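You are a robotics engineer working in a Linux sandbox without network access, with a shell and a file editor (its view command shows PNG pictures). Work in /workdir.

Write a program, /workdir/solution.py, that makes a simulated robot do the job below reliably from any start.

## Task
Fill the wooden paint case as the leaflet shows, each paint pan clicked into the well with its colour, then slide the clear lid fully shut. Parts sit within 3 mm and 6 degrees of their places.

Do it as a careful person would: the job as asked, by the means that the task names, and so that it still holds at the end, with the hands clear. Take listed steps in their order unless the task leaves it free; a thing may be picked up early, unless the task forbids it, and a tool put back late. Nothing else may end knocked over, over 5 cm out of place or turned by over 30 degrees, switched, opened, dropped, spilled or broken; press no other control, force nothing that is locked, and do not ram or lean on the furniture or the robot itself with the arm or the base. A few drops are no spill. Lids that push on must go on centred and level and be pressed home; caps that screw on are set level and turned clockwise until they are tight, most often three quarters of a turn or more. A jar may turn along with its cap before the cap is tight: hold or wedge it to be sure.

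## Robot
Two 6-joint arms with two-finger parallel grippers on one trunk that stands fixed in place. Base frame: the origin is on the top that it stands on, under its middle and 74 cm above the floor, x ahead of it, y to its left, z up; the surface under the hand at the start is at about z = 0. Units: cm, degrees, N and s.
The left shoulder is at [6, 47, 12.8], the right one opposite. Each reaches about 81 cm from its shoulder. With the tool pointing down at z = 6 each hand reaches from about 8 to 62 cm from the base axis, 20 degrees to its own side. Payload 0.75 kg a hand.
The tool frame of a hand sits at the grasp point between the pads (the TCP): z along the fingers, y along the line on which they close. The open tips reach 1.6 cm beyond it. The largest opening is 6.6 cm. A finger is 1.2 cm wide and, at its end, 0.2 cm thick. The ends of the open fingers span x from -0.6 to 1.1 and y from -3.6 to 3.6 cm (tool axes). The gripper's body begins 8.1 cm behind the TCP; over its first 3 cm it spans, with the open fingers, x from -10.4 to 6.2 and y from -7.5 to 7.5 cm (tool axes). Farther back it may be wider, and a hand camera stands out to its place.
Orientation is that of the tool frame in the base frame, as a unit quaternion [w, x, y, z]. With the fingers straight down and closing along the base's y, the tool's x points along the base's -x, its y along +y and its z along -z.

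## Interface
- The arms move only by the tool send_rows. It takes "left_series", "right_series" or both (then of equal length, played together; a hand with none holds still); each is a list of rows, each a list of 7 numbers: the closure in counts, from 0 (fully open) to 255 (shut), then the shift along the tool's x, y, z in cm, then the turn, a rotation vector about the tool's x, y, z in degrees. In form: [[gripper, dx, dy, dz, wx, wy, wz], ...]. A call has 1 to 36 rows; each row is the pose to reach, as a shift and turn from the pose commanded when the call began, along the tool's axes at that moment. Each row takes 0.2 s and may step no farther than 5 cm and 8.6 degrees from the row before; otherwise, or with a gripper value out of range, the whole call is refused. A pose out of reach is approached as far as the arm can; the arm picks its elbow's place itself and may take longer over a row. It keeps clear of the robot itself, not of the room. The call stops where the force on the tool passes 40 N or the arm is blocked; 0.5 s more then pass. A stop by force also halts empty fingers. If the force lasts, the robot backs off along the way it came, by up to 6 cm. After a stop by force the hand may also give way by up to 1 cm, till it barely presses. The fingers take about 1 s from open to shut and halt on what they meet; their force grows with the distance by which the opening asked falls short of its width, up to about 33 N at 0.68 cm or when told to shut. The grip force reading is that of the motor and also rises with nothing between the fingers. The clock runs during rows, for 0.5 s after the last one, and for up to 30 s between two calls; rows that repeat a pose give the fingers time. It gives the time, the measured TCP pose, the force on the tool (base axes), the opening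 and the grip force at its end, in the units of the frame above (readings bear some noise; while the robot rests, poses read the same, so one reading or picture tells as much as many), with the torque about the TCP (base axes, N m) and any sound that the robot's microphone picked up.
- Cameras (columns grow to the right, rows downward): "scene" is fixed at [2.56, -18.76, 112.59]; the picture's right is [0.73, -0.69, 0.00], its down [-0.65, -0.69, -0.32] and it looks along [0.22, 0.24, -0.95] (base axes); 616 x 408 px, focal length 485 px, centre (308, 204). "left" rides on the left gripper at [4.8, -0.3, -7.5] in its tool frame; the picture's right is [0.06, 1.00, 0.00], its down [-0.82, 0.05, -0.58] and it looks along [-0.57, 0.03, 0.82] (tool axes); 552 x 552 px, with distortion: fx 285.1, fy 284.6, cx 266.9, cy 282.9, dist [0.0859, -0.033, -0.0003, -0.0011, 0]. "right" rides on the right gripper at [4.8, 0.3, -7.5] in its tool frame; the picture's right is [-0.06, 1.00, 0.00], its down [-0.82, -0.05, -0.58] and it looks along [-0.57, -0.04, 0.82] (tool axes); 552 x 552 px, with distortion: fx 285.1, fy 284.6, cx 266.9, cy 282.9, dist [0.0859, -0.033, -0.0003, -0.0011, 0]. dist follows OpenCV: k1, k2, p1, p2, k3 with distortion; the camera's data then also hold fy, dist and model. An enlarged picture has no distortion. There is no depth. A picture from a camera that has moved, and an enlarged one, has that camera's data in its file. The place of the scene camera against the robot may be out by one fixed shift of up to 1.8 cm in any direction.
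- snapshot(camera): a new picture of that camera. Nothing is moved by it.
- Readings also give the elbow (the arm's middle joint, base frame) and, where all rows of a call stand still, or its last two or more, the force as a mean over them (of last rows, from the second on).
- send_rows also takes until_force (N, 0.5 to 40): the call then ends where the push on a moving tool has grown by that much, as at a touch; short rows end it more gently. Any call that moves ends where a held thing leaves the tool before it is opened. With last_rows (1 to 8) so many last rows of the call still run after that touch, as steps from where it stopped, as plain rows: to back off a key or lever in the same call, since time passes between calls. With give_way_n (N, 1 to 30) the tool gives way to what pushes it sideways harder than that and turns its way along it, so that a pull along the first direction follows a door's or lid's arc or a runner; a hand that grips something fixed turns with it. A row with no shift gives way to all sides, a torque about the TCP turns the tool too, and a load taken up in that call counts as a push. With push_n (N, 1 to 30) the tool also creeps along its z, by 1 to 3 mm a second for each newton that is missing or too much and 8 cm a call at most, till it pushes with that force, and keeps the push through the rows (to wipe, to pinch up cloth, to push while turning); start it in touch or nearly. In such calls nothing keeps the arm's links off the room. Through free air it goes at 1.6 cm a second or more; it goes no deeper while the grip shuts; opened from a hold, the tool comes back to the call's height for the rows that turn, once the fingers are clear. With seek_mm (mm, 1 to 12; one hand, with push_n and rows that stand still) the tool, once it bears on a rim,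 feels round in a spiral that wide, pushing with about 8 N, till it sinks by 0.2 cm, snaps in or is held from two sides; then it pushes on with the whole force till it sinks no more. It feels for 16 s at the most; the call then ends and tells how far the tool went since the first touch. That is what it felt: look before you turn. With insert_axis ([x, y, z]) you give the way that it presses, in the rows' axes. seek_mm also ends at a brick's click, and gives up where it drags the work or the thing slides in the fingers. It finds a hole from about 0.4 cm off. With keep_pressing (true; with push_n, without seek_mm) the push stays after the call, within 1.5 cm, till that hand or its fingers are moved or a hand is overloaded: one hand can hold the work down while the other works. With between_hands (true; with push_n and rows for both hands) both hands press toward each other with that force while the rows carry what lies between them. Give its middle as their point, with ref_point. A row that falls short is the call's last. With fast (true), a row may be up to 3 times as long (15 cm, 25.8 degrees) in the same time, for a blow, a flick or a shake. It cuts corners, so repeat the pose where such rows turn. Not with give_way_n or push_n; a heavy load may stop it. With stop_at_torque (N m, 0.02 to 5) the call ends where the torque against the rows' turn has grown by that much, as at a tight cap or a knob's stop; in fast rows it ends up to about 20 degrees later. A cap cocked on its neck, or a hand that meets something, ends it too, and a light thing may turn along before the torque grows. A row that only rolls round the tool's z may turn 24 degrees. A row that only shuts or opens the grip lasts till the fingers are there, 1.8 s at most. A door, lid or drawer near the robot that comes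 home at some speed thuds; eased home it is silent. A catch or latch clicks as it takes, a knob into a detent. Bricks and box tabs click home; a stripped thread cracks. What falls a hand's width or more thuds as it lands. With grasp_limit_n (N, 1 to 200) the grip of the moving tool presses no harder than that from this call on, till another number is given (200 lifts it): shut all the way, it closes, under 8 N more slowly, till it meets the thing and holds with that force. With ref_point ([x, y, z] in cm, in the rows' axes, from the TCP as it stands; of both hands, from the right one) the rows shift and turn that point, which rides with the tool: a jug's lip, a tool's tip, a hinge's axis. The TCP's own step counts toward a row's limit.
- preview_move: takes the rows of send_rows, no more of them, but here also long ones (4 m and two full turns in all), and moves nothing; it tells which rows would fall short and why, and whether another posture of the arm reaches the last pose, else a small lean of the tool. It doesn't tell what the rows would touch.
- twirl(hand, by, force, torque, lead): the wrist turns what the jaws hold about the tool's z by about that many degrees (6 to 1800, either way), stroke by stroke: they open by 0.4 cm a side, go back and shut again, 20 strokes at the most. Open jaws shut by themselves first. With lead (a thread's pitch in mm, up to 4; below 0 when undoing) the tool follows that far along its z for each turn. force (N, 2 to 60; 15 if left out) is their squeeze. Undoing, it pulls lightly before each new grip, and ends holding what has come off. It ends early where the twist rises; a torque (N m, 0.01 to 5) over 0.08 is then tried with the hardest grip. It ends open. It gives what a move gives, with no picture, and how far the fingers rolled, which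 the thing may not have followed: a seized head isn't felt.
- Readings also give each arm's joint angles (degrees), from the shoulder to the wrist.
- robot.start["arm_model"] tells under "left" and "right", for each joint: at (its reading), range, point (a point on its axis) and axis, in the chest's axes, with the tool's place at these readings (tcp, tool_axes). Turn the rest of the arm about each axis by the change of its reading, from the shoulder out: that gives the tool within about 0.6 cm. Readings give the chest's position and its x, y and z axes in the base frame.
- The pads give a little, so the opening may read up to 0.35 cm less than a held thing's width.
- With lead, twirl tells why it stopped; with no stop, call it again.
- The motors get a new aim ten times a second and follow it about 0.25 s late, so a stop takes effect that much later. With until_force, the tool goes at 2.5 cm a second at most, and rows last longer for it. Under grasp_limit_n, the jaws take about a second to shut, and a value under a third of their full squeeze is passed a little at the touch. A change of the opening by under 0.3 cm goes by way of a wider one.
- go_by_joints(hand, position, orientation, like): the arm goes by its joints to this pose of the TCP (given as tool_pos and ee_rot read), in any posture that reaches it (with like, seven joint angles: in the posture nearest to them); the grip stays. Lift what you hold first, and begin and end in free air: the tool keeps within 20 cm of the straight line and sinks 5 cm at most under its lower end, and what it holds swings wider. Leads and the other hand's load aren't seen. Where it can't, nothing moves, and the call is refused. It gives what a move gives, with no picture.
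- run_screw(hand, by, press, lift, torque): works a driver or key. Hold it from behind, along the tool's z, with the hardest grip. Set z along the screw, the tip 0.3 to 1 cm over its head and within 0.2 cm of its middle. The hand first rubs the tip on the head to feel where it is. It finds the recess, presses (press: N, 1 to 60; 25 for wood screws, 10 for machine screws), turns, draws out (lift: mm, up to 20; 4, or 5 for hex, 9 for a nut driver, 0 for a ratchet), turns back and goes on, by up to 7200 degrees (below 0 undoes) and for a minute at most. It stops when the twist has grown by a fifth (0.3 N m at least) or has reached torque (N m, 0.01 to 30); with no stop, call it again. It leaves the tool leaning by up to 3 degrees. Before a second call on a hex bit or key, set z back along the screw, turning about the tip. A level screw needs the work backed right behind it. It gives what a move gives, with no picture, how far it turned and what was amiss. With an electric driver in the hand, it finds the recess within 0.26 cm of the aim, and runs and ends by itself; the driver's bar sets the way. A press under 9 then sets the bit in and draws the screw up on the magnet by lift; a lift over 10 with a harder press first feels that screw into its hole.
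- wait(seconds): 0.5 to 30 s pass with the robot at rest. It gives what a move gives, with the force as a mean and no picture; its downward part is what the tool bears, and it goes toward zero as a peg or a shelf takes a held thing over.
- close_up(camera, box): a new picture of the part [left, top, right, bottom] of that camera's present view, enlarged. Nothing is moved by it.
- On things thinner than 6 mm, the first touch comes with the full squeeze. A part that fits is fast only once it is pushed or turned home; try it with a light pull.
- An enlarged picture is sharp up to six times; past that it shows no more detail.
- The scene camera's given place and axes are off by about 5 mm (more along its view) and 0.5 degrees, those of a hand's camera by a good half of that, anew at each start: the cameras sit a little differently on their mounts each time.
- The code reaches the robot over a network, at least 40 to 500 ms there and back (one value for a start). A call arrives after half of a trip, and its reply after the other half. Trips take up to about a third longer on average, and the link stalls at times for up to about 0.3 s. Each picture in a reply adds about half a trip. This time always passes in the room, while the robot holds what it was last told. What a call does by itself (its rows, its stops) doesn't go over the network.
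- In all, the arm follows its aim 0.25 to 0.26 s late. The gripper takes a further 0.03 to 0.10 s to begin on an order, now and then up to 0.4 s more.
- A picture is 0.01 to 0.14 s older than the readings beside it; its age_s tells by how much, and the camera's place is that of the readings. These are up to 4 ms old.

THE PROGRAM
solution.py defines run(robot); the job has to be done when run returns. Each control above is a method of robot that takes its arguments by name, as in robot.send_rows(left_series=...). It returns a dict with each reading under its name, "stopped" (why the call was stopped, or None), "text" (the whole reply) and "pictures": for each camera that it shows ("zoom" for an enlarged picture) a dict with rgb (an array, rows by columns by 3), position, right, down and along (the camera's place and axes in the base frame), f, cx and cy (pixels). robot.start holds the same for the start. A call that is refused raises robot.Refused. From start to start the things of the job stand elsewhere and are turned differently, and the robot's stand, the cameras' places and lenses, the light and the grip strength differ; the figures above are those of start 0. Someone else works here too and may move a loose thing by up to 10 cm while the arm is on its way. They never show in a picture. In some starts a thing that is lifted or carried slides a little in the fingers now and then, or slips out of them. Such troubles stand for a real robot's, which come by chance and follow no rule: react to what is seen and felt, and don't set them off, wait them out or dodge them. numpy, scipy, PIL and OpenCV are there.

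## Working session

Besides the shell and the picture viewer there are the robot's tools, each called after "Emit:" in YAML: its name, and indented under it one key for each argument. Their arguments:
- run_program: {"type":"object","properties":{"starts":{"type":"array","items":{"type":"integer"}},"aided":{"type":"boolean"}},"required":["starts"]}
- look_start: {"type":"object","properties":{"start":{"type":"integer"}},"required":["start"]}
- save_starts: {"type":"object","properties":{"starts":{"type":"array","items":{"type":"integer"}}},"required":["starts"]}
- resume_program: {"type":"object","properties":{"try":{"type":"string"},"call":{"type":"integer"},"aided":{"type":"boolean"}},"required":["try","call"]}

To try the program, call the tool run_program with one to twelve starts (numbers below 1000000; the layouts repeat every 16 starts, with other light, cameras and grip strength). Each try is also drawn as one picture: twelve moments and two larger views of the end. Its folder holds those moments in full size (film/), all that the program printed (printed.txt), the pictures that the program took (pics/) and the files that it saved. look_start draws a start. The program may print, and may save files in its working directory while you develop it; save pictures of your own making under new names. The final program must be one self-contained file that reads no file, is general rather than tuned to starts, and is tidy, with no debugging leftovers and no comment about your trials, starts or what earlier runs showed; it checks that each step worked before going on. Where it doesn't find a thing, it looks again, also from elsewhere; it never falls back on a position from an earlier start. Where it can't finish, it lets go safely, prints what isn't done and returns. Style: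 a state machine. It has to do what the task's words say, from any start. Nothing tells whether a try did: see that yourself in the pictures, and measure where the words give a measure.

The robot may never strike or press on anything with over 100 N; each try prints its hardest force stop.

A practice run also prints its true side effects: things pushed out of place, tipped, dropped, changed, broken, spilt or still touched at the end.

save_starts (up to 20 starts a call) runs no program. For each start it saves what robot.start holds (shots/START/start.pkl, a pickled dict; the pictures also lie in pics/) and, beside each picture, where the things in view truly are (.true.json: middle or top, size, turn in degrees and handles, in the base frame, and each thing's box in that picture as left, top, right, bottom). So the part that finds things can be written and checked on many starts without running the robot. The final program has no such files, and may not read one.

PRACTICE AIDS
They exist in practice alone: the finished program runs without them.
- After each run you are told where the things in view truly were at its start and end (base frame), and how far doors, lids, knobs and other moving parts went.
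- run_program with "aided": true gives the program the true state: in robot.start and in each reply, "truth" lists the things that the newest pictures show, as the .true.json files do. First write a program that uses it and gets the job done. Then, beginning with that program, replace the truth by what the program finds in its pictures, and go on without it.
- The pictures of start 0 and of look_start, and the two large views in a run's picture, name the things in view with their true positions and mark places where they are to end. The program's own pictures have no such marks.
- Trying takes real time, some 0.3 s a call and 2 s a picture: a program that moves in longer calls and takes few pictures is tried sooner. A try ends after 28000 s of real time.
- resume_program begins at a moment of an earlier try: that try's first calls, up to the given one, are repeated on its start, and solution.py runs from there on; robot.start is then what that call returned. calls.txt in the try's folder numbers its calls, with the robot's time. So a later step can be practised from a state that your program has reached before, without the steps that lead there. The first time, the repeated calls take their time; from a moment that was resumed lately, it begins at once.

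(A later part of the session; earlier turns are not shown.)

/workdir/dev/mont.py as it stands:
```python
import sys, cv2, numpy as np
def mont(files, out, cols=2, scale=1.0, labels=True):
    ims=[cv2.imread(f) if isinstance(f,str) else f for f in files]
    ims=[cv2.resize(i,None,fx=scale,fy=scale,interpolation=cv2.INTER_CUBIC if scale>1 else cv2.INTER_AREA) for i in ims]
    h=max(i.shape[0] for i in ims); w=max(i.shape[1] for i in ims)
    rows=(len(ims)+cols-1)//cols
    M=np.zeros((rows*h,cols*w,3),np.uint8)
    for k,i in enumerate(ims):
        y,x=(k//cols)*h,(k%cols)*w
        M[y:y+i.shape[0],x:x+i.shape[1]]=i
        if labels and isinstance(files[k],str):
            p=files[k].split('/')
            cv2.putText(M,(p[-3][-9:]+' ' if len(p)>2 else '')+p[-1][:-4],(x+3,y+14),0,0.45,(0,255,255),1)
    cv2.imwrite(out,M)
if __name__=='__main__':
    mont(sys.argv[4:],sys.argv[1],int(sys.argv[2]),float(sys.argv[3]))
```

```bash
cd /workdir; cat src/20_view.py src/30_shapes.py
```

```text
# ---------------------------------------------------------------------------------------------
# Pictures and edge fitting
# ---------------------------------------------------------------------------------------------

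TABLE_TINT = np.array([1.07, 1.0, 0.82])
PAINT = dict(red=(2, 9, 0.6), orange=(22, 8, 0.66), yellow=(44, 8, 0.66),
             green=(131, 30, 0.36), blue=(222, 18, 0.45), purple=(277, 22, 0.36))
PINK = (350, 14, 0.3)

# What grows across an edge, toward its inside, as weights on red, green and blue.
BRIGHT, DARK, ANY = (0.34, 0.33, 0.33), (-0.34, -0.33, -0.33), (0, 0, 0)
TINT = dict(red=(1, -0.5, -0.5), orange=(1, 0, -1), yellow=(0.5, 0.5, -1),
            green=(-0.8, 1, -0.2), blue=(-0.8, -0.2, 1), purple=(0.3, -1, 0.7))

Blob = namedtuple("Blob", "colour pixel outline")
Fit = namedtuple("Fit", "pose score count weight")


def camera_pose(picture):
    u, _, v = np.linalg.svd(np.array([picture["right"], picture["down"], picture["along"]]).T)
    return pose(picture["position"], u @ v)


def segment(a, b, inward, contrast, spacing=0.4):
    """Samples along a straight edge: place, direction, way to the inside, contrast."""
    a, b = np.array(a, float), np.array(b, float)
    n = max(2, round(norm(b - a) / spacing))
    places = a + ((np.arange(n) + 0.7) / (n + 0.4))[:, None] * (b - a)
    return np.c_[places, np.tile(np.r_[(b - a) / norm(b - a), inward, contrast], (n, 1))]


def rectangle(xs, ys, z, contrast, spacing=0.4, corner=0.0):
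    edges = []
    for k, s in ((0, 1), (1, -1)):
        edges.append(segment((xs[0] + corner, ys[k], z), (xs[1] - corner, ys[k], z), (0, s, 0),
                             contrast, spacing))
        edges.append(segment((xs[k], ys[0] + corner, z), (xs[k], ys[1] - corner, z), (s, 0, 0),
                             contrast, spacing))
    return np.concatenate(edges)


def circle(centre, radius, z, contrast, n=24):
    out = ring(1, 0, n)
    return np.c_[ring(radius, z, n, centre), np.cross(UP, out), -out, np.tile(contrast, (n, 1))]


def silhouette(points, eye, contrast, spacing=0.2):
    """Samples along the outline that a convex cloud of points shows to the eye."""
    middle = points.mean(axis=0)
    along = (middle - eye) / norm(middle - eye)
    across = np.linalg.svd(along[None])[2][1:]
    seen = (points - eye) @ across.T / np.maximum((points - eye) @ along, 0.1)[:, None]
    loop = points[cv2.convexHull(seen.astype(np.float32), returnPoints=False)[:, 0]]
    loop = np.r_[loop, loop[:1]]
    length = np.cumsum(np.r_[0, norm(np.diff(loop, axis=0), axis=1)])
    marks = np.arange(spacing / 2, length[-1], spacing)
    k = np.searchsorted(length, marks) - 1
    direction = (loop[k + 1] - loop[k]) / (length[k + 1] - length[k])[:, None]
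    places = loop[k] + direction * (marks - length[k])[:, None]
    return np.c_[places, direction, middle - places, np.tile(contrast, (len(k), 1))]


def white_balance(rgb):
    """Gains that give the table, which fills most of the picture, its usual tint."""
    pixels = rgb[:240:3, ::3].reshape(-1, 3).astype(float)
    light = pixels.max(axis=1)
    plain = pixels[(light > 90) & (light < 250) & (pixels.min(axis=1) > 0.6 * light)]
    return TABLE_TINT / np.median(plain / plain[:, 1:2], axis=0) if len(plain) > 500 else None


class View:
    """A picture of a hand camera, with the joints at which it was taken."""

    def __init__(self, arm, picture):
        self.arm, self.q, self.width = arm, arm.q.copy(), arm.width
        self.rgb = picture["rgb"].astype(np.float32) * (arm.balance / 255).astype(np.float32)
        self.smooth = cv2.GaussianBlur(self.rgb, (0, 0), 0.7)
        self.hsv = cv2.cvtColor(self.smooth, cv2.COLOR_RGB2HSV)
        self.focal = np.array([picture["f"], picture.get("fy", picture["f"])], float)
        self.centre = np.array([picture["cx"], picture["cy"]], float) - 0.5
        self.lens = np.array(picture.get("dist", np.zeros(5)), float)
        self.size = np.array(self.rgb.shape[1::-1])
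        self.place()

    def place(self):
        """Put the camera and the fingers where the arm's present calibration has them."""
        self.pose, self.tool = self.arm.camera(self.q), self.arm.forward(self.q)
        self.back, self.eye = inv(self.pose), self.pose[:3, 3]
        self.hand = [solid.at(self.tool) for solid in finger_solids(self.width)]

    def project(self, points):
        c = apply(self.back, points)
        x, y = (c[:, :2] / np.maximum(c[:, 2:], 1e-3)).T
        k1, k2, p1, p2, k3 = self.lens
        r = np.minimum(x * x + y * y, 2.2)
        gain = 1 + r * (k1 + r * (k2 + r * k3))
        x, y = np.clip(x, -9, 9), np.clip(y, -9, 9)
        bent = np.c_[x * gain + 2 * p1 * x * y + p2 * (r + 2 * x * x),
                     y * gain + 2 * p2 * x * y + p1 * (r + 2 * y * y)]
        return bent * self.focal + self.centre

    def on_plane(self, pixels, z):
        """Where the pixels' rays meet the level plane at height z."""
        plain = ((np.reshape(pixels, (-1, 1, 2)) - self.centre) / self.focal).astype(float)
        plain = cv2.undistortPoints(plain, np.eye(3), self.lens)[:, 0]
        rays = np.c_[plain, np.ones(len(plain))] @ self.pose[:3, :3].T
        reach = (z - self.eye[2]) / np.minimum(rays[:, 2], -1e-3)
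        return self.eye + rays * np.where(reach > 0, reach, 1e4)[:, None]

    def sees(self, points, covers=(), margin=0.1, border=3):
        """Which points lie in the picture, hidden neither by the fingers nor by the covers."""
        pixels = self.project(points)
        seen = np.all((pixels > border) & (pixels < self.size - 1 - border), axis=1)
        for solids, grown in ((self.hand, 0.12), (covers, margin)):
            for solid in solids:
                seen &= ~solid.hides(points, self.eye, grown)
        return seen

    def sample(self, image, pixels):
        pixels = pixels.astype(np.float32)
        return cv2.remap(image, pixels[..., 0], pixels[..., 1], cv2.INTER_LINEAR,
                         borderMode=cv2.BORDER_REPLICATE)

    def mask(self, hue, spread, saturation):
        h, s, v = self.hsv.transpose(2, 0, 1)
        return (np.abs(wrap(h - hue)) < spread) & (s > saturation) & (v > 0.13)

    @staticmethod
    def patches(mask, colour=None, least=12):
        outlines = cv2.findContours(mask.astype(np.uint8), cv2.RETR_EXTERNAL, cv2.CHAIN_APPROX_NONE)[0]
        blobs = []
        for outline in outlines:
            m = cv2.moments(outline)
            if m["m00"] >= least:
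                blobs.append(Blob(colour, np.array([m["m10"], m["m01"]]) / m["m00"], outline[:, 0]))
        return blobs

    def paint_blobs(self, least=12):
        return [blob for colour in PAINT for blob in self.patches(self.mask(*PAINT[colour]), colour, least)]

    def footprint(self, blob, z):
        """Middle, length, width and direction of a blob, were it to lie at height z."""
        points = self.on_plane(blob.outline, z)[:, :2].astype(np.float32)
        middle, (a, b), angle = cv2.minAreaRect(points)
        return np.array(middle), max(a, b), min(a, b), angle if a >= b else angle + 90

    def find_edges(self, pixels, normals, contrast, reach):
        """Search along the normals for each edge: its distance and whether there is one."""
        steps = np.arange(-reach - 0.5, reach + 0.6, 0.5)
        profile = self.sample(self.smooth, pixels[:, None] + steps[:, None] * normals[:, None])
        slope = (profile[:, 2:] - profile[:, :-2]) / (profile.mean(axis=(1, 2))[:, None, None] + 0.08)
        steps = steps[1:-1]
        signed = np.einsum("nsc,nc->ns", slope, contrast)
        strength = np.where(contrast.any(axis=1)[:, None], signed, norm(slope, axis=2) * 0.6)
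        peaks = np.zeros_like(strength)
        inner = strength[:, 1:-1]
        peaks[:, 1:-1] = inner * ((inner >= strength[:, :-2]) & (inner >= strength[:, 2:]))
        k = np.clip((np.sqrt(np.maximum(peaks, 0)) * (1 - 0.5 * (steps / reach) ** 2)).argmax(axis=1),
                    1, len(steps) - 2)
        rows = np.arange(len(k))
        a, b, c = strength[rows, k - 1], strength[rows, k], strength[rows, k + 1]
        fine = np.clip(0.5 * (a - c) / np.minimum(a - 2 * b + c, -1e-9), -0.5, 0.5)
        return steps[k] + 0.5 * fine, peaks[rows, k] > 0.025

    def fit(self, edges_for, start, sigma, reach=8.0, covers=(), frame=None):
        """Fit an edge model, beginning at the pose start.

        sigma tells how far the pose may be from start, as shift and turn in the given frame.
        The score is the share of the visible samples that have an edge where the model has one.
        """
        frame = start if frame is None else frame
        rest = inv(frame) @ start
        prior = np.diag(1 / np.square(sigma))
        x, T = np.zeros(6), start
        stages = [reach] + [r for r in (14, 9, 6, 4, 2.5) if r < reach] + [2.0, 2.0]
        for stage in stages:
            edges = edges_for(apply(inv(T), self.eye))
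            edges = edges[self.sees(apply(T, edges[:, :3]), covers)]
            if len(edges) < 8:
                return Fit(start, 0.0, 0, np.zeros((6, 6)))
            points = edges[:, :3]
            pixels = self.project(apply(T, points))
            along = self.project(apply(T, points + 0.01 * edges[:, 3:6])) - pixels
            inside = self.project(apply(T, points + 0.01 * edges[:, 6:9])) - pixels
            normals = along[:, ::-1] * [-1, 1] / (norm(along, axis=1)[:, None] + 1e-12)
            normals *= np.where((normals * inside).sum(axis=1) < 0, -1, 1)[:, None]
            offset, found = self.find_edges(pixels, normals, edges[:, 9:], stage)
            slopes = np.array([((self.project(apply(frame @ twist(x + d) @ rest, points)) - pixels)
                                * normals).sum(axis=1) * 1e3 for d in 1e-3 * np.eye(6)]).T
            step = np.zeros(6)
            for scale in (0.7, 0.5, 0.35, 0.25, 0.25):
                weight = found / (1 + ((offset - slopes @ step) / (scale * stage)) ** 2)
                weighted = slopes.T * weight
                step = np.linalg.solve(weighted @ slopes + prior, weighted @ offset - prior @ x)
            x += step
            T = frame @ twist(x) @ rest
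        good = found & (np.abs(offset - slopes @ step) < 1.0)
        return Fit(T, good.mean(), int(good.sum()), weighted @ slopes)

    def find_outline(self, edges, floor, covers):
        """Level poses, up to half a turn, at which a flat edge model matches the picture."""
        scale, span, tint = 5.0, min(1.2 * self.eye[2], 40.0), edges[0, 9:]
        middle = self.eye[:2] + 0.3 * self.eye[2] * self.pose[:2, 2]
        axis = np.arange(-span, span, 1 / scale)
        grid = np.dstack([*np.meshgrid(middle[0] + axis, middle[1] + axis),
                          np.full((len(axis),) * 2, floor + edges[0, 2])])
        coarse = grid[2::4, 2::4]
        seen = self.sees(coarse.reshape(-1, 3), covers).reshape(coarse.shape[:2]).astype(np.float32)
        pixels = self.project(grid.reshape(-1, 3)).reshape(*grid.shape[:2], 2)
        shade = np.log(self.sample(self.smooth, pixels) + 0.03) @ tint.astype(np.float32)
        slopes = np.array(np.gradient(shade)[::-1])
        slopes *= cv2.resize(cv2.erode(seen, None), shade.shape) / (norm(slopes, axis=0) + 0.03)
        half = int(norm(edges[:, :2], axis=1).max() * scale) + 3
        guesses = []
        for yaw in np.linspace(0, 180, int(half * 1.5), endpoint=False):
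            R = turn(z=yaw)
            columns, rows = (edges[:, :3] @ R[:2].T * scale + half).round().astype(int).T
            match = 0
            for slope, inward in zip(slopes, R[:2] @ edges[:, 6:9].T * np.sign(edges[:, 9:] @ tint)):
                template = np.zeros((2 * half + 1,) * 2, np.float32)
                np.add.at(template, (rows, columns), inward / len(edges))
                match = match + cv2.filter2D(slope, -1, template, borderType=cv2.BORDER_CONSTANT)
            _, best, _, (column, row) = cv2.minMaxLoc(match)
            guesses.append((best, flat(*grid[row, column, :2], yaw, floor)))
        guesses.sort(key=lambda guess: -guess[0])
        return [(match, T) for k, (match, T) in enumerate(guesses)
                if all(apart(T, better) > 2 for _, better in guesses[:k])]

    def constellation(self, marks, slack):
        """Level poses at which coloured discs (colour, x, y, z, radius) match the paint blobs."""
        blobs = self.paint_blobs(least=5)
        pairs = []
        for k, (colour, x, y, z, radius) in enumerate(marks):
            for blob in (b for b in blobs if b.colour == colour):
                place = self.on_plane(blob.pixel, z)[0]
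                size = math.sqrt(cv2.contourArea(blob.outline) / np.pi) + 0.5
                if 0.5 < size * apply(self.back, place)[2] / self.focal[0] / radius < 1.5:
                    pairs.append((k, complex(x, y), complex(*place[:2])))
        if len(pairs) < 3:
            return []
        mark, model, seen = map(np.array, zip(*pairs))
        guesses = {}
        for i, j in itertools.combinations(range(len(pairs)), 2):
            if abs(model[j] - model[i]) < 1:
                continue
            spin = (seen[j] - seen[i]) / (model[j] - model[i])
            if abs(abs(spin) - 1) > slack:
                continue
            error = np.abs(seen[i] + spin * (model - model[i]) - seen)
            hits = np.flatnonzero(error < 0.3 + 2.5 * slack)
            if len(set(mark[hits])) >= 3:
                a, b = model[hits], seen[hits]
                spin = np.vdot(a - a.mean(), b - b.mean())
                origin = b.mean() - a.mean() * spin / abs(spin)
                guesses[tuple(hits)] = (len(set(mark[hits])),
                                        flat(origin.real, origin.imag, np.angle(spin, deg=True)))
        return sorted(guesses.values(), key=lambda guess: -guess[0])


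# ---------------------------------------------------------------------------------------------
# The things.  Each has its origin under its middle; the case's x points to its open end.
# ---------------------------------------------------------------------------------------------

WELL_FLOOR, TRAY_TOP, GROOVE_FLOOR, CASE_TOP = 1.75, 2.2, 3.4, 4.3
WELLS = dict(red=(2.7, 4.4), orange=(-2.3, 4.4), yellow=(-7.3, 4.4),
             green=(2.7, -0.6), blue=(-2.3, -0.6), purple=(-7.3, -0.6))
RECESSES = dict(palette=((5.625, 9.775), (-2.475, 6.275)), eraser=((5.325, 9.675), (-5.975, -3.825)),
                brush=((-9.95, 4.35), (-5.6, -4.2)))
CASE_WALLS = [box((-11.5, 10.1), (7.6, 8.6), (0, CASE_TOP)), box((-11.5, 10.1), (-8.6, -7.6), (0, CASE_TOP)),
              box((-11.5, -10.5), (-8.6, 8.6), (0, CASE_TOP)), box((10.5, 11.5), (-8.6, 8.6), (0, GROOVE_FLOOR))]
CASE_BLOCK = box((-11.5, 11.5), (-8.6, 8.6), (0, CASE_TOP))
PAINT_RADIUS, PAINT_LEVEL = 1.44, 1.5
LID_TOP, KNOB_X = 0.3, 10.0


def rounded_block(length, width, height, corner, bevel):
    """Points on a block with round upright corners and bevelled upper and lower edges."""
    points = []
    for a in np.radians([0, 30, 60, 90]):
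        radius, rise = corner - bevel * (1 - math.cos(a)), bevel * (1 - math.sin(a))
        for z in (rise, height - rise):
            arc = ring(radius, z, 24)
            arc[:, :2] += np.sign(arc[:, :2].round(9)) * [length / 2 - corner, width / 2 - corner]
            points.append(arc)
    return np.concatenate(points)


PAN_SKIN = np.r_[ring(1.6, 0.0, 64), ring(1.6, 1.5, 64)]
ERASER_SKIN = rounded_block(4.2, 2.0, 1.5, 0.2, 0.15)
PALETTE_SKIN = rounded_block(4.0, 8.6, 1.5, 0.5, 0.08)
BRUSH_SKIN = np.concatenate([ring(r, x, 24)[:, [2, 0, 1]] + (0, 0, 0.6)
                             for x, r in ((-3.7, 0.57), (5.2, 0.57), (6.9, 0.28), (7.0, 0.16))])
BRISTLE_SKIN = np.concatenate([ring(r, x, 12)[:, [2, 0, 1]] + (0, 0, 0.6)
                               for x, r in ((-7.0, 0.03), (-6.4, 0.33), (-5.8, 0.42), (-5.4, 0.38))])
KNOB_SKIN = rounded_block(1.6, 5.6, 1.8, 0.15, 0.1) + (KNOB_X, 0, LID_TOP)
KNOB = box((KNOB_X - 0.8, KNOB_X + 0.8), (-2.8, 2.8), (0, 2.1))


def pan_edges(colour):
    return lambda eye: circle((0, 0), PAINT_RADIUS, PAINT_LEVEL, TINT[colour], 48)


def eraser_edges(eye):
    return silhouette(ERASER_SKIN, eye, (1, -1, 0))


def brush_edges(eye):
    return np.r_[silhouette(BRUSH_SKIN, eye, TINT["red"]), silhouette(BRISTLE_SKIN, eye, ANY)]


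PALETTE_RIM = np.concatenate([rectangle((-1.72, 1.72), ys, 1.5, DARK, 0.2, 0.3)
                              for ys in ((-4.02, -0.15), (0.15, 4.02))])
LID_FRAME = np.r_[rectangle((-9.68, 10.32), (-7.2, 7.2), LID_TOP, TINT["blue"], 0.3, 0.5),
                  rectangle((-9.36, 10.02), (-6.9, 6.9), LID_TOP, -np.array(TINT["blue"]), 0.3, 0.4)]


def palette_edges(eye):
    return np.r_[PALETTE_RIM, silhouette(PALETTE_SKIN, eye, ANY, 0.3)]


def lid_edges(eye):
    frame = LID_FRAME[~KNOB.hides(LID_FRAME[:, :3], eye, 0.1)]
    return np.r_[frame, silhouette(KNOB_SKIN, eye, TINT["orange"], 0.2)]


def case_edges(eye, filled):
    sunk = []
    for colour, well in WELLS.items():
        if colour in filled:
            sunk.append(circle(well, PAINT_RADIUS, WELL_FLOOR + PAINT_LEVEL, DARK, 32))
        else:
            sunk += [circle(well, 0.9, WELL_FLOOR, TINT[colour]), circle(well, 1.66, TRAY_TOP, DARK)]
    sunk += [rectangle(*sides, TRAY_TOP, DARK) for name, sides in RECESSES.items() if name not in filled]
    sunk = np.concatenate(sunk)
    for wall in CASE_WALLS:
        sunk = sunk[~wall.hides(sunk[:, :3], eye, 0.1)]
    rim = [segment((-11.5, -8.6, CASE_TOP), (-11.5, 8.6, CASE_TOP), (1, 0, 0), ANY),
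           segment((-10.5, -7.6, CASE_TOP), (-10.5, 7.6, CASE_TOP), (-1, 0, 0), BRIGHT),
           segment((11.5, -7.6, GROOVE_FLOOR), (11.5, 7.6, GROOVE_FLOOR), (-1, 0, 0), ANY),
           segment((10.5, -7.6, GROOVE_FLOOR), (10.5, 7.6, GROOVE_FLOOR), (1, 0, 0), BRIGHT)]
    for s in (1, -1):
        rim += [segment((-11.5, s * 8.6, CASE_TOP), (10.1, s * 8.6, CASE_TOP), (0, -s, 0), ANY),
                segment((-10.5, s * 7.6, CASE_TOP), (10.1, s * 7.6, CASE_TOP), (0, s, 0), BRIGHT)]
    return np.concatenate([sunk, *rim])


def finger_edges(eye):
    lines = (((-0.15, 1.65), (0.82, 1.65), (0, -1)), ((-0.15, 1.65), (-0.68, -1.9), (1, 0)),
             ((0.84, 1.65), (1.32, 0.2), (-1, 0)))
    return np.concatenate([segment((a[0], y, a[1]), (b[0], y, b[1]), (inward[0], 0, inward[1]), DARK, 0.1)
                           for a, b, inward in lines for y in (-WIDEST / 2, WIDEST / 2)])


def case_marks(filled):
    return [(colour, *well, WELL_FLOOR + PAINT_LEVEL, PAINT_RADIUS) if colour in filled
            else (colour, *well, WELL_FLOOR, 0.9) for colour, well in WELLS.items()]




# grips: (x, y, direction in which the fingers close, width, height of the fingertips).
# period: the turn after which the part looks the same.  seat: its pose in the case.
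Part = namedtuple("Part", "edges solids grips period seat")
PARTS = {colour: Part(pan_edges(colour), [Solid(PAN_SKIN[::4])], [(0, 0, 90, 3.2, 0.62)], 15,
                      flat(*well, z=WELL_FLOOR)) for colour, well in WELLS.items()}
PARTS["palette"] = Part(palette_edges, [box((-2, 2), (-4.3, 4.3), (0, 1.5))], [(0, 0, 90, 0.3, 0.6)], 180,
                        flat(7.7, 1.9, z=WELL_FLOOR))
PARTS["eraser"] = Part(eraser_edges, [box((-2.1, 2.1), (-1, 1), (0, 1.5))], [(0, 0, 90, 2.0, 0.62)], 180,
                       flat(7.5, -4.9, z=WELL_FLOOR))
PARTS["brush"] = Part(brush_edges, [box((-7, 7), (-0.6, 0.6), (0, 1.2))], [(0, 0, 90, 1.2, 0.25)], 360,
                      flat(-2.8, -4.9, z=WELL_FLOOR))
PARTS["lid"] = Part(lid_edges, [box((-11, 11), (-8, 8), (0, LID_TOP)), KNOB], [(KNOB_X, 0, 0, 1.6, 0.55)], 360,
                    flat(0.5, 0, z=GROOVE_FLOOR))

LEAFLET = Solid(np.r_[corners((-21, 21), (-9.9, 9.7), (0,)), corners((-21, 21), (5.2, 6.0), (26.5,))])
LEAFLET_MARKS = [(colour, x, y, z, 0.6) for colours, xs, y, z in (
    (PAINT, (-6.43, -3.83, -1.15, 3.57, 6.28, 8.97), 3.52, 23.32),
    (("yellow", "orange", "red"), (12.2, 14.16, 16.13), -5.5, 7.53),
    (("purple", "blue", "green"), (12.2, 14.16, 16.13), -6.48, 5.82)) for colour, x in zip(colours, xs)]
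CARTON = box((-7.5, 7.5), (-10, 10), (0, 13))
CARDBOARD = (32, 12, 0.42)
MAST = [post(5.3, 0, 5), post(3.6, 5, 10), post(2.0, 10, 110)]
```

```bash
cd /workdir; cat src/40_find.py src/50_plan.py
```

```text
# ---------------------------------------------------------------------------------------------
# Finding things in a picture
# ---------------------------------------------------------------------------------------------

LEVEL = [0.8, 0.8, 0.06, 0.2, 0.2, 6]


def guesses_for(view, name, floor, covers):
    """Rough poses of a part, were it to stand at height floor."""
    if name == "palette":
        return [T for match, T in view.find_outline(PALETTE_RIM, floor, covers)[:3] if match > 0.3]
    if name == "lid":
        found = [T for match, T in view.find_outline(LID_FRAME, floor, covers)[:2] if match > 0.2]
        return found + [T @ flat(0.65, 0, 180) for T in found]
    colour, z, lengths, widths = dict(
        eraser=(PINK, 1.0, (3.4, 6.2), (1.5, 4.2)),
        brush=(PAINT["red"], 0.6, (7.5, 12.5), (0.6, 2.2))).get(
        name, (PAINT.get(name), PAINT_LEVEL, (2.2, 3.7), (1.7, 3.5)))
    guesses = []
    for blob in view.patches(view.mask(*colour), least=40):
        middle, length, width, yaw = view.footprint(blob, floor + z)
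        if lengths[0] < length < lengths[1] and widths[0] < width < widths[1]:
            T = flat(*middle, yaw, floor)
            if name == "brush":
                guesses += [T @ flat(0, 0, flip) @ flat(-1.65, 0) for flip in (0, 180)]
            else:
                guesses += [T, T @ flat(0, 0, 90)] if name == "eraser" else [T]
    return guesses


def spot(view, name, covers, floor=0.0):
    """The best fit of a part that stands at height floor, or None."""
    edges, best = PARTS[name].edges, None
    for guess in guesses_for(view, name, floor, covers):
        distance = norm(guess[:3, 3] - view.eye)
        if distance < 60 and view.sees(apply(guess, edges(apply(inv(guess), view.eye))[:, :3]), covers).mean() > 0.5:
            fit = view.fit(edges, guess, LEVEL, np.clip(200 / distance, 5, 14), covers)
            if fit.score > 0.68 and (best is None or fit.score * fit.count > best.score * best.count):
                best = fit
    return best


def spot_leaflet(views):
    """Pose of the leaflet, from the coloured discs printed on it."""
    found = [guess for view in views for guess in view.constellation(LEAFLET_MARKS, 0.12)[:1]
             if guess[0] >= 5]
    if not found:
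        return None
    most = max(hits for hits, _ in found)
    return flat(*np.median([(*T[:2, 3], yaw_of(T)) for hits, T in found if hits >= most - 2], axis=0))


def spot_carton(views, covers):
    """Pose of the stock carton: where its outline covers the most cardboard and the least else."""
    step, maps, seeds = 6, [], []
    for view in views:
        pixels = np.mgrid[:view.size[1]:step, :view.size[0]:step][::-1].reshape(2, -1).T
        places = view.on_plane(pixels, 0.0)
        usable = view.sees(places, covers, 1.0) & (norm(places - view.eye, axis=1) < 120)
        brown = view.mask(*CARDBOARD)[::step, ::step].astype(np.uint8)
        brown = cv2.morphologyEx(brown, cv2.MORPH_OPEN, np.ones((5, 5), np.uint8))
        maps.append(usable.reshape(brown.shape) * (2.0 * brown - 1))
        seeds += list(view.on_plane(pixels, 6.0)[maps[-1].ravel() > 0][::60, :2])

    def match(x):
        total, points = 0, apply(flat(*x), CARTON.points)
        for view, votes in zip(views, maps):
            if apply(view.back, points)[:, 2].min() > 3:
                outline = cv2.convexHull((view.project(points) / step).round().astype(np.int32))
                total += (cv2.fillConvexPoly(np.zeros(votes.shape), outline, 1) * votes).sum()
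        return total

    seeds = [(*seed, 0.0) for seed in seeds if abs(seed[0]) < 75 and abs(seed[1]) < 65]
    if not seeds:
        return None
    best = np.array(max(seeds, key=match))
    for stride in (4, 4, 2, 2, 1, 1, 0.5):
        best = max((best + d * stride for d in corners((-1, 0, 1), (-1, 0, 1), (-3, 0, 3))), key=match)
    return flat(*best) if match(best) > 200 else None


def spot_case(view, filled, expected=None, loose=False, covers=()):
    """The fit of the case, looked for where it is expected and then by its coloured discs."""
    sigma = [1.5, 1.5, 2, 4, 4, 5] if loose else [0.6, 0.6, 0.15, 0.35, 0.35, 3]

    def fit_from(guess):
        fit = view.fit(lambda eye: case_edges(eye, filled), guess, sigma, 14 if loose else 9, covers)
        return fit if fit.score > 0.62 and fit.count > 90 else None

    found = None if expected is None else fit_from(expected)
    for _, guess in [] if found else view.constellation(case_marks(filled), 0.25 if loose else 0.08)[:3]:
        found = found or fit_from(guess)
    return found


# ---------------------------------------------------------------------------------------------
# Calibration
# ---------------------------------------------------------------------------------------------

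# A camera's measured pose against the case, or against its own fingers if q is None.
Sighting = namedtuple("Sighting", "arm q camera weight")


def sighting(view, fit, q, floor):
    spread = inv(fit.weight + 1e-3 * np.eye(6)) + np.diag(np.square(floor))
    return Sighting(view.arm, q, inv(fit.pose) @ view.pose, np.linalg.cholesky(inv(spread)).T)


def finger_sighting(view):
    view.hand = []
    fit = view.fit(finger_edges, view.tool, [0.4, 0.4, 0.4, 0.3, 0.3, 0.3], 18)
    view.place()
    return [sighting(view, fit, None, [0.07] * 3 + [1.0] * 3)] if fit.score > 0.6 else []


def calibrate(arms, sightings, case):
    """Fit the arms' calibrations and the pose of the case to the sightings.  Gives that pose."""
    def errors(x):
        back, cals = inv(flat(*x[:3])), x[3:].reshape(len(arms), -1)
        rows = list(cals / CAL_SIGMA)
        for arm, q, camera, weight in sightings:
            cal = cals[arms.index(arm)]
            model = arm.mount @ twist(cal[6:12]) if q is None else back @ arm.camera(q, cal)
            rows.append(weight @ untwist(model @ inv(camera)))
        return np.concatenate(rows)

    start = np.concatenate([(*case[:2, 3], yaw_of(case)), *(arm.cal for arm in arms)])
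    x = least_squares(errors, least_squares(errors, start, method="lm").x, loss="cauchy", f_scale=3).x
    for arm, cal in zip(arms, x[3:].reshape(len(arms), -1)):
        arm.cal = cal
    return flat(*x[:3])


# ---------------------------------------------------------------------------------------------
# Planning
# ---------------------------------------------------------------------------------------------

PAD = np.array([0.2, 0.0, 1.15])
HOVER = 5.0

# hold: pose of the part in the tool frame.  source and target: its poses before and after.
Plan = namedtuple("Plan", "cost arm hold width opening source target")


def hold_for(grip, flip, pitch):
    """Pose of a part in the tool frame when it is held by the given grip."""
    x, y, closing, _, tips = grip
    lean = math.radians(pitch)
    height = tips + 0.7 * abs(math.sin(lean)) + (FINGERTIP - PAD[2]) * math.cos(lean)
    return inv(tool_down((x, y, height), closing - 90 + flip, pitch) @ pose(-PAD))


def load_points(solids, hold):
    """Points on the edges of a held part, in the tool frame."""
    points = []
    for solid in solids:
        low, high = solid.points.min(axis=0), solid.points.max(axis=0)
        axes = [np.linspace(a, b, 2 + int((b - a) / 2.5)) for a, b in zip(low, high)]
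        points.append(corners(*axes))
    return apply(hold, np.concatenate(points))


class Scene:
    """What is known of the table, and the planning of moves in it."""

    def __init__(self, arms):
        self.arms = arms
        self.case = None
        self.fixtures = list(MAST)
        self.loose = {}
        self.filled = []

    def covers(self):
        return self.fixtures + [CASE_BLOCK.at(self.case)]

    def obstacles(self, arm, without=()):
        solids = [solid.grown(1.0) for solid in self.fixtures]
        solids += [HAND_BLOCK.at(other.tool) for other in self.arms if other is not arm]
        if self.case is not None and "case" not in without:
            solids += [solid.at(self.case) for solid in CASE_WALLS]
            places = {name: self.case @ PARTS[name].seat for name in self.filled}
            for name, T in {**self.loose, **places}.items():
                if name not in without:
                    solids += [solid.at(T) for solid in PARTS[name].solids]
        return solids

    @staticmethod
    def room(arm, q, hand, solids):
        points = arm.skin(q, hand)
        return min(solid.distance(points).min() for solid in solids)

    def stance_cost(self, arm, T, hand, solids, least=0.12, rises=(0, 1.5, HOVER)):
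        """How awkward it is to come down on the tool pose T; infinite if it cannot be done."""
        path = [arm.joints(raised(T, rise)) for rise in rises]
        if any(q is None for q in path) or np.abs(path[0] - path[-1]).max() > 60:
            return math.inf
        room = min(self.room(arm, q, hand, solids) for q in path)
        if room < least:
            return math.inf
        elbow, roll, bend = path[-1][2], abs(path[0][5]), min(q[4] for q in path)
        return (4 * max(0, 0.9 - room) + max(0, 55 - elbow) / 12 + max(0, 35 - bend) / 8
                + roll / 300 + max(0, roll - 152) / 4)

    def best_stance(self, arm, hold, places, width, solids):
        hand, back = hand_points(width), inv(hold)
        return min(((self.stance_cost(arm, T @ back, hand, solids), T) for T in places),
                   key=lambda option: option[0])

    def plan(self, name, source, target, arms=None):
        """The best way for one arm to take a part from source to target, or None."""
        part, best = PARTS[name], None
        spins = [flat(0, 0, spin) for spin in range(0, 360, part.period)]
        flips = (0, 180) if part.period == 360 else (0,)
        for arm in arms or self.arms:
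            solids = self.obstacles(arm, [name])
            for pitch, grip, flip in itertools.product((0, 12, -12, 24, -24, 35, -35), part.grips, flips):
                hold, width = hold_for(grip, flip, pitch), grip[3]
                cost = abs(pitch) / 12 + 0.1 * (pitch < 0) + 0.3 * part.grips.index(grip)
                if best and cost >= best.cost:
                    continue
                placing, end = self.best_stance(arm, hold, [target @ s for s in spins], width + 0.5, solids)
                for slack, extra in ((2.0, 0), (1.0, 1)) if placing < math.inf else ():
                    picking, start = self.best_stance(arm, hold, [source @ s for s in spins],
                                                      width + slack, solids)
                    if cost + placing + picking + extra < (best.cost if best else math.inf):
                        best = Plan(cost + placing + picking + extra, arm, hold, width, width + slack,
                                    start, end)
        return best

    def route(self, arm, goal, hand, solids, hold=None):
        """A clear joint path to the goal: up and in if need be, across, and out and down."""
        start, end = arm.tool, arm.joints(goal)
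        if end is None:
            raise Trouble(f"the {arm.side} hand cannot reach where it has to go")

        def via(T, height, radius):
            out = T[:2, 3] - arm.shoulder[:2]
            return pose((*(out * min(0, radius / norm(out) - 1)), max(0, height - T[2, 3]))) @ T

        def across(A, B):
            first, last = arm.joints(A), arm.joints(B)
            if first is None or last is None:
                return None
            path = []
            for share in np.linspace(0, 1, 2 + int(np.abs(last - first).max() / 3))[1:]:
                q = first + share * (last - first)
                T = arm.forward(q)
                T[2, 3] = A[2, 3] + share * (B[2, 3] - A[2, 3])
                if hold is not None and 0 < share < 1:
                    up = (T @ hold)[:3, 2]
                    T[:3, :3] = turn(*np.degrees(np.cross(up, UP))) @ T[:3, :3]
                mended = arm.joints(T)
                path.append(mended if mended is not None and np.abs(mended - q).max() < 30 else q)
            return path

        near = [self.room(arm, q, hand, solids) - 0.15 for q in (arm.q, end)]
        options = itertools.product((0, 8, 10, 13, 18, 24, 30), (99, 50, 43, 36, 28))
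        for height, radius in sorted(options, key=lambda o: o[0] + 0.4 * (55 - min(o[1], 55))):
            A, B = via(start, height, radius), via(goal, height, radius)
            legs = [arm.line(start, A), across(A, B), arm.line(B, goal)]
            if all(legs) and all(self.room(arm, q, hand, solids) > min(1.5, margin)
                                 for leg, margin in zip(legs, (near[0], 1.5, near[1])) for q in leg):
                return legs[0] + legs[1] + legs[2]
        raise Trouble(f"there is no clear way for the {arm.side} hand")
```

```bash
cd /workdir; cat src/60_job.py dev/spy.py dev/ex2.py; cat dev/lib.py
```

```text
# ---------------------------------------------------------------------------------------------
# The job
# ---------------------------------------------------------------------------------------------

# Where the hands look from: distance and bearing (toward the middle) from the shoulder, height,
# pitch and roll.
OVERVIEW = [(40, 50, 30, 8, 0), (40, 18, 30, 5, 0), (22, 25, 25, 0, 0), (22, 75, 25, 0, 0), (36, 82, 28, 0, 0)]
FURTHER_VIEWS = [(r, bearing, z, pitch, roll) for r, z, pitch, roll in
                 ((34, 22, 0, 90), (46, 20, 12, 0), (34, 22, 0, -90), (24, 16, -10, 0))
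                 for bearing in (95, 65, 35, 5)]
# Views of the case for the calibration: distance short of it, height, pitch and roll.
CASE_VIEWS = [(0, 13, 0, -140), (0, 13, 0, -65), (2, 11, 25, 0), (0, 11, 0, 0), (0, 13, 0, 70),
              (0, 15, 0, 140), (8, 19, 0, 0)]
IN_HAND = [0.3, 0.3, 0.2, 3, 3, 3]


class Job:
    """The state machine.  Each state is a method that gives the next state."""

    def __init__(self, robot):
        self.arms = [Arm(robot, side) for side in ("left", "right")]
        self.scene = Scene(self.arms)
        self.views = []
        self.name = self.plan = self.arm = self.hold = None

    # Moving and looking

    def travel(self, arm, goal, hold=None, without=()):
        """Go to a pose by a clear way, with the part in hand if there is a hold."""
        hand = hand_points(arm.width)
        if hold is not None:
            hand = np.r_[hand, load_points(PARTS[self.name].solids, hold)]
        path = self.scene.route(arm, goal, hand, self.scene.obstacles(arm, without), hold)
        if not arm.follow(path, 3.4 if hold is None else 2.4):
            raise Trouble(f"the {arm.side} arm was stopped on its way")

    def use(self, arm):
        """Make this the working arm, with the other one out of its way."""
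        if self.arm not in (None, arm):
            self.park(self.arm)
        self.arm = arm

    def park(self, arm):
        self.travel(arm, tool_down(arm.shoulder * (1, 1, 0) + (22, 0, 24)))

    def look_from(self, arm, radius, bearing, height, pitch, roll):
        """A view from a place given by distance and bearing from the shoulder, if the arm gets there."""
        heading = -arm.sign * bearing
        place = arm.shoulder * (1, 1, 0) + turn(z=heading) @ (radius, 0, height)
        self.use(arm)
        try:
            self.travel(arm, tool_down(place, heading, pitch) @ flat(0, 0, roll))
        except Trouble:
            log('no view', arm.side, radius, bearing, height, pitch, roll)  #dev
            return None
        return arm.look()

    def see_case(self, view, covers=()):
        """The case as this view shows it, or None.  Keeps the scene up to date."""
        fit = spot_case(view, self.scene.filled, self.scene.case, covers=covers)
        log('case', fit and (untwist(inv(self.scene.case) @ fit.pose), round(fit.score, 2), fit.count))  #dev
        if fit:
            self.scene.case = levelled(fit.pose)
        return fit and fit.pose

    def see_held(self, view):
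        """Measure how the part sits in the fingers."""
        fit = view.fit(PARTS[self.name].edges, view.tool @ self.hold, IN_HAND, 12)
        log('held', untwist(inv(view.tool @ self.hold) @ fit.pose), round(fit.score, 2), fit.count)  #dev
        if fit.score < 0.55:
            raise Trouble(f"the {self.name} is not in the fingers as it was")
        self.hold = inv(view.tool) @ fit.pose
        return [solid.at(fit.pose) for solid in PARTS[self.name].solids]

    # States

    def find_case(self):
        for arm in self.arms:
            arm.sync()
            arm.grip(WIDEST)
        for arm in self.arms:
            self.use(arm)
            self.park(arm)
            rgb = arm.robot.snapshot(camera=arm.side)["pictures"][arm.side]["rgb"]
            arm.balance = white_balance(rgb)
        self.arm = None
        for place in OVERVIEW + FURTHER_VIEWS:
            for arm in self.arms:
                view = self.look_from(arm, *place)
                fit = view and spot_case(view, (), loose=True)
                if fit:
                    self.scene.case = levelled(fit.pose)
                    return self.calibrate
        raise Trouble("the case is not to be seen")

    def calibrate(self):
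        sightings = []
        for arm in sorted(self.arms, key=lambda arm: arm is not self.arm):
            out = self.scene.case[:3, 3] - arm.shoulder
            distance, bearing = norm(out[:2]), -arm.sign * arm.heading(self.scene.case[:3, 3])
            views = []
            for short, height, pitch, roll in CASE_VIEWS:
                radius = min(distance - short, 60)
                lean = max(pitch, 1.6 * (radius - 50) + height - 12, 2 * (distance - radius - 10))
                views.append(self.look_from(arm, radius, bearing, height, min(lean, 35), roll))
            views += [self.look_from(arm, *place) for place in OVERVIEW]
            for view in filter(None, views):
                fit = spot_case(view, (), loose=True)
                if fit:
                    sightings.append(sighting(view, fit, view.q, [0.015] * 3 + [0.08] * 3))
                self.views.append(view)
            for view in self.views[-2:]:
                sightings += finger_sighting(view)
            log(arm.side, 'sightings', len(sightings))  #dev
        self.scene.case = calibrate(self.arms, sightings, self.scene.case)
        for view in self.views:
            view.place()
        log('case', untwist(self.scene.case), *(arm.cal for arm in self.arms))  #dev
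        return self.survey

    def survey(self):
        scene = self.scene
        leaflet = spot_leaflet(self.views)
        if leaflet is not None:
            scene.fixtures.append(LEAFLET.at(leaflet))
        carton = spot_carton(self.views, scene.covers())
        if carton is not None:
            scene.fixtures.append(CARTON.at(carton).grown(0.7))
        log('leaflet', leaflet is not None and untwist(leaflet), 'carton', carton is not None and untwist(carton))  #dev
        high = [view for view in self.views if view.eye[2] > 25]
        for name in PARTS:
            fits = list(filter(None, (spot(view, name, scene.covers()) for view in high)))
            if fits:
                scene.loose[name] = levelled(max(fits, key=lambda fit: fit.count * fit.score ** 2).pose)
            log(name, len(fits), fits and untwist(scene.loose[name])[[0, 1, 5]])  #dev
        self.views = []
        return self.choose

    def choose(self):
        todo = [name for name in PARTS if name not in self.scene.filled]
        if not todo:
            return None
        self.name = todo[0]
        return self.approach

    def approach(self):
        scene, name = self.scene, self.name
        self.plan = plan = scene.plan(name, scene.loose[name], scene.case @ PARTS[name].seat)
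        if plan is None:
            raise Trouble(f"no hand can take the {name} to its place")
        self.use(plan.arm)
        arm, self.hold = plan.arm, plan.hold
        log('plan', name, arm.side, round(plan.cost, 2), untwist(plan.source @ inv(plan.hold))[:3], 'pitch', 180 - tilt_of(plan.hold))  #dev
        arm.closure = round(255 * max(0, 1 - plan.opening / WIDEST))
        self.travel(arm, raised(plan.source @ inv(plan.hold), HOVER))
        return self.grasp

    def grasp(self):
        arm, name, plan = self.arm, self.name, self.plan
        view = arm.look()
        fit = view.fit(PARTS[name].edges, plan.source, LEVEL, 14)
        log('part', untwist(inv(plan.source) @ fit.pose), round(fit.score, 2), fit.count)  #dev
        if fit.score < 0.6:
            raise Trouble(f"the {name} is not where it was")
        goal = levelled(fit.pose, fit.pose[2, 3]) @ inv(plan.hold)
        arm.glide(raised(goal, 1.8), 1.5)
        arm.settle(raised(goal, 1.8), PAD, (0.2, 0.2, 0.5, 2, 2, 2))
        arm.glide(raised(goal, 0.15), 0.7)
        arm.settle(goal, PAD, (0.15, 0.15, 0.08, 2, 2, 2))
        arm.grip(0)
        self.hold = inv(arm.tool) @ fit.pose
        self.hold[1, 3] = plan.hold[1, 3]
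        log('grasped', untwist(inv(goal) @ arm.tool), arm.width)  #dev
        del self.scene.loose[name]
        arm.glide(raised(arm.tool, 2.5), 1.5)
        return self.carry

    def carry(self):
        arm = self.arm
        self.travel(arm, raised(self.plan.target @ inv(self.hold), 4.3), self.hold)
        self.spin = inv(self.scene.case @ PARTS[self.name].seat) @ self.plan.target
        return self.insert


import pickle, time, traceback
np.set_printoptions(suppress=True,linewidth=220,precision=2)
NOW=[0,0]
def log(*a): print('%.0f/%d'%tuple(NOW),*a)
class Spy:
    def __init__(s,robot): s.r=robot; s.start=robot.start; s.Refused=robot.Refused; s.truth={}; s.note(robot.start); s.last=robot.start
    def note(s,r):
        for t in r.get('truth',[]) or []: s.truth[t['name']]=t
    def __getattr__(s,n):
        def f(**kw):
            r=getattr(s.r,n)(**kw); s.note(r); NOW[1]+=1
            if 'time_s' in r: NOW[0]=r['time_s']; s.last=r
            extra=[l[:200] for l in r['text'].split('\n') if l and not l.startswith(('time_s','left_','right_','chest','left joints allow','right joints allow','stops so far','taken')) and 'times; it has' not in l]
            if extra: log('   >>',extra)
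            return r
        return f
SHOTS=[]
_view_init=View.__init__
def _init(self,arm,picture):
    _view_init(self,arm,picture); SHOTS.append(dict(side=arm.side,q=arm.q.copy(),width=arm.width,picture=picture,call=NOW[1],cal=arm.cal.copy(),balance=arm.balance,mount=arm.mount,shoulder=arm.shoulder))
View.__init__=_init
def dump(**kw): pickle.dump(dict(shots=SHOTS,**kw),open('log.pkl','wb'))
def err(job,goal):
    return untwist(inv(goal)@job.arm.tool@job.hold)
class Ex(Job):
    def insert(self):
        arm,name=self.arm,self.name; seat=PARTS[name].seat@self.spin
        for rise in (1.3,0.85):
            view=arm.look(); covers=self.see_held(view); case=self.see_case(view,covers)
            if case is None: raise Trouble('no case')
            goal=case@seat; T=raised(goal,rise)@inv(self.hold)
            arm.glide(T,1.0); log('glided',err(self,goal))
            n=NOW[1]; ok=arm.settle(T,self.hold[:3,3],(0.1,0.1,0.3,1.5,1.5,1.5) if rise>1 else (0.04,0.04,0.15,1.2,1.2,0.7),10); log('settled',ok,NOW[1]-n,err(self,goal))
        f0=arm.force.copy(); r=norm(arm.tool[:2,3]-arm.shoulder[:2]); aim=arm.aim.copy(); aim[1]=max(aim[1],(arm.q+arm.drag(arm.q,np.ones(6)*.7))[1])
        for k,d in enumerate((0.3,0.6,0.9,1.2,1.8,2.4,3.2,4.0,5.0)):
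            a=aim.copy(); a[1]+=np.degrees(d/r); arm.heard=''; arm.drive([a]); log(' down',d,err(self,goal),arm.force-f0,arm.q-arm.aim)
            if 'click' in arm.heard.lower(): break
        view=arm.look(); 
        try: covers=self.see_held(view); case=self.see_case(view,covers); log('seen',untwist(inv(case@seat)@view.tool@self.hold))
        except Exception as e: log(e)
        arm.drive([arm.q+arm.drag(arm.q,np.zeros(6))]); arm.grip(self.plan.width+0.6); arm.glide(raised(arm.tool,5),1.5)
        view=arm.look(); case=self.see_case(view); f=view.fit(PARTS[name].edges,case@seat,[.3,.3,.3,5,5,3],8); log('final',untwist(inv(case@seat)@f.pose),f.score)
        self.scene.filled.append(name)
        return self.choose
    def choose(self):
        if not self.todo: return None
        self.name=self.todo.pop(0); return self.approach
def run(robot):
    robot=Spy(robot); job=Ex(robot); job.todo=['red','orange','green','palette','eraser','brush']; state=job.find_case
    while state:
        log('STATE',state.__name__)
        try: state=state()
        except Trouble as t:
            log('TROUBLE',t); job.arm.grip(min(6.6,job.arm.width+.6)); job.arm.glide(raised(job.arm.tool,4)); state=job.choose
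        except Exception: traceback.print_exc(); break
    dump()
import sys,glob,pickle,time
exec(''.join(open(f).read() for f in sorted(glob.glob('/workdir/src/*.py'))))
np.set_printoptions(suppress=True,linewidth=220,precision=2)
sys.path.insert(0,'/workdir/dev')
from mont import mont
class FakeRobot:
    def __init__(s,start): s.start=start
def draw(view,edges,T,img=None,col=(0,255,0),scale=1,covers=(),allpts=False):
    if img is None:
        img=cv2.resize((np.clip(view.rgb,0,1)*255).astype(np.uint8)[:,:,::-1].copy(),None,fx=scale,fy=scale,interpolation=cv2.INTER_CUBIC)
    P=apply(T,edges[:,:3]); 
    if not allpts: P=P[view.sees(P,covers)]
    for u in (view.project(P)+.5)*scale-.5:
        if np.abs(u).max()<5000: cv2.circle(img,(int(round(u[0])),int(round(u[1]))),1 if scale>1 else 0,col,-1)
    return img
def mkview(a,q,w,p):
    a.q=q; a.width=w; return View(a,p)
def table_balance(pics):
    r=[]
    for p in pics:
        px=p['rgb'][:240:3,::3].reshape(-1,3).astype(float); v=px.max(1); s=1-px.min(1)/np.maximum(v,1)
        k=(v>110)&(v<250)&(s<.38); r.append(px[k]/px[k][:,1:2])
    m=np.median(np.concatenate(r),0); return TABLE_TINT/m
def allviews():
    D=pickle.load(open('/workdir/tmp/D.pkl','rb'))
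    for st,d in D.items():
        L=d['L']; arms={s:Arm(FakeRobot(L['start']),s) for s in('left','right')}
        for s,a in arms.items(): a.cal=d['cal'][s]; a.balance=table_balance([x[4] for x in L['shots'] if x[0]==s and x[1]=='survey'])
        tr={n:flat(*(np.array(t['centre'][:2])+d['shift']),t['yaw']) for n,t in L['truth'].items()}
        for s,tag,q,w,p in L['shots']: yield st,tag,mkview(arms[s],q,w,p),tr
def rect(v,T,z,xr,yr,res=40,grid=True):
    xs=np.arange(xr[0],xr[1],1/res); ys=np.arange(yr[1],yr[0],-1/res); X,Y=np.meshgrid(xs,ys)
    uv=v.project(apply(T,np.c_[X.ravel(),Y.ravel(),np.full(X.size,z)])).astype(np.float32)
    im=(np.clip(cv2.remap(v.rgb,uv[:,0].reshape(X.shape),uv[:,1].reshape(X.shape),cv2.INTER_CUBIC),0,1)*255).astype(np.uint8)[:,:,::-1].copy()
    if grid:
        for x in range(int(np.ceil(xr[0])),int(xr[1])+1):
            cv2.putText(im,str(x),(int((x-xr[0])*res)-6,12),0,.4,(0,0,255),1)
            for y in range(int(np.ceil(yr[0])),int(yr[1])+1): cv2.circle(im,(int((x-xr[0])*res),int((yr[1]-y)*res)),1,(0,0,255),-1)
        for y in range(int(np.ceil(yr[0])),int(yr[1])+1): cv2.putText(im,str(y),(0,int((yr[1]-y)*res)+4),0,.4,(0,0,255),1)
    return im

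LONG=dict(palette='mixing palette',brush='paint brush',eraser='eraser',lid='clear sliding lid',case='wooden paint case',leaflet='leaflet',carton='taped stock carton',**{c:c+' paint pan' for c in PAINT})
```

```bash
cd /workdir; ls runs runs/009_start4; cat runs/009_start4/calls.txt | sed -n 78,92p | cut -c1-400; ls start0/pics; cat start0/pics/000_scene.true.json 2>/dev/null | head -50; ls shots | head -30
```

```text
runs:
002_start0
003_start7
004_start7
005_start7
006_start12
007_start12
008_start10
008_start4
008_start9
009_start4

runs/009_start4:
calls.txt
film
film.png
log.pkl
pics
printed.txt
solution.py
78 129.8 s send_rows
79 130.6 s send_rows
80 131.4 s send_rows
81 132.2 s send_rows
82 133.0 s send_rows
83 133.8 s send_rows
84 134.6 s send_rows
85 135.3 s send_rows
86 136.1 s send_rows
87 136.9 s send_rows
88 138.0 s send_rows
89 138.0 s snapshot
90 138.9 s send_rows
91 139.9 s send_rows
92 141.7 s send_rows
000_left.json
000_left.png
000_right.json
000_right.png
000_scene.json
000_scene.png
0
1
10
11
12
13
14
15
2
3
4
5
6
7
8
9
```

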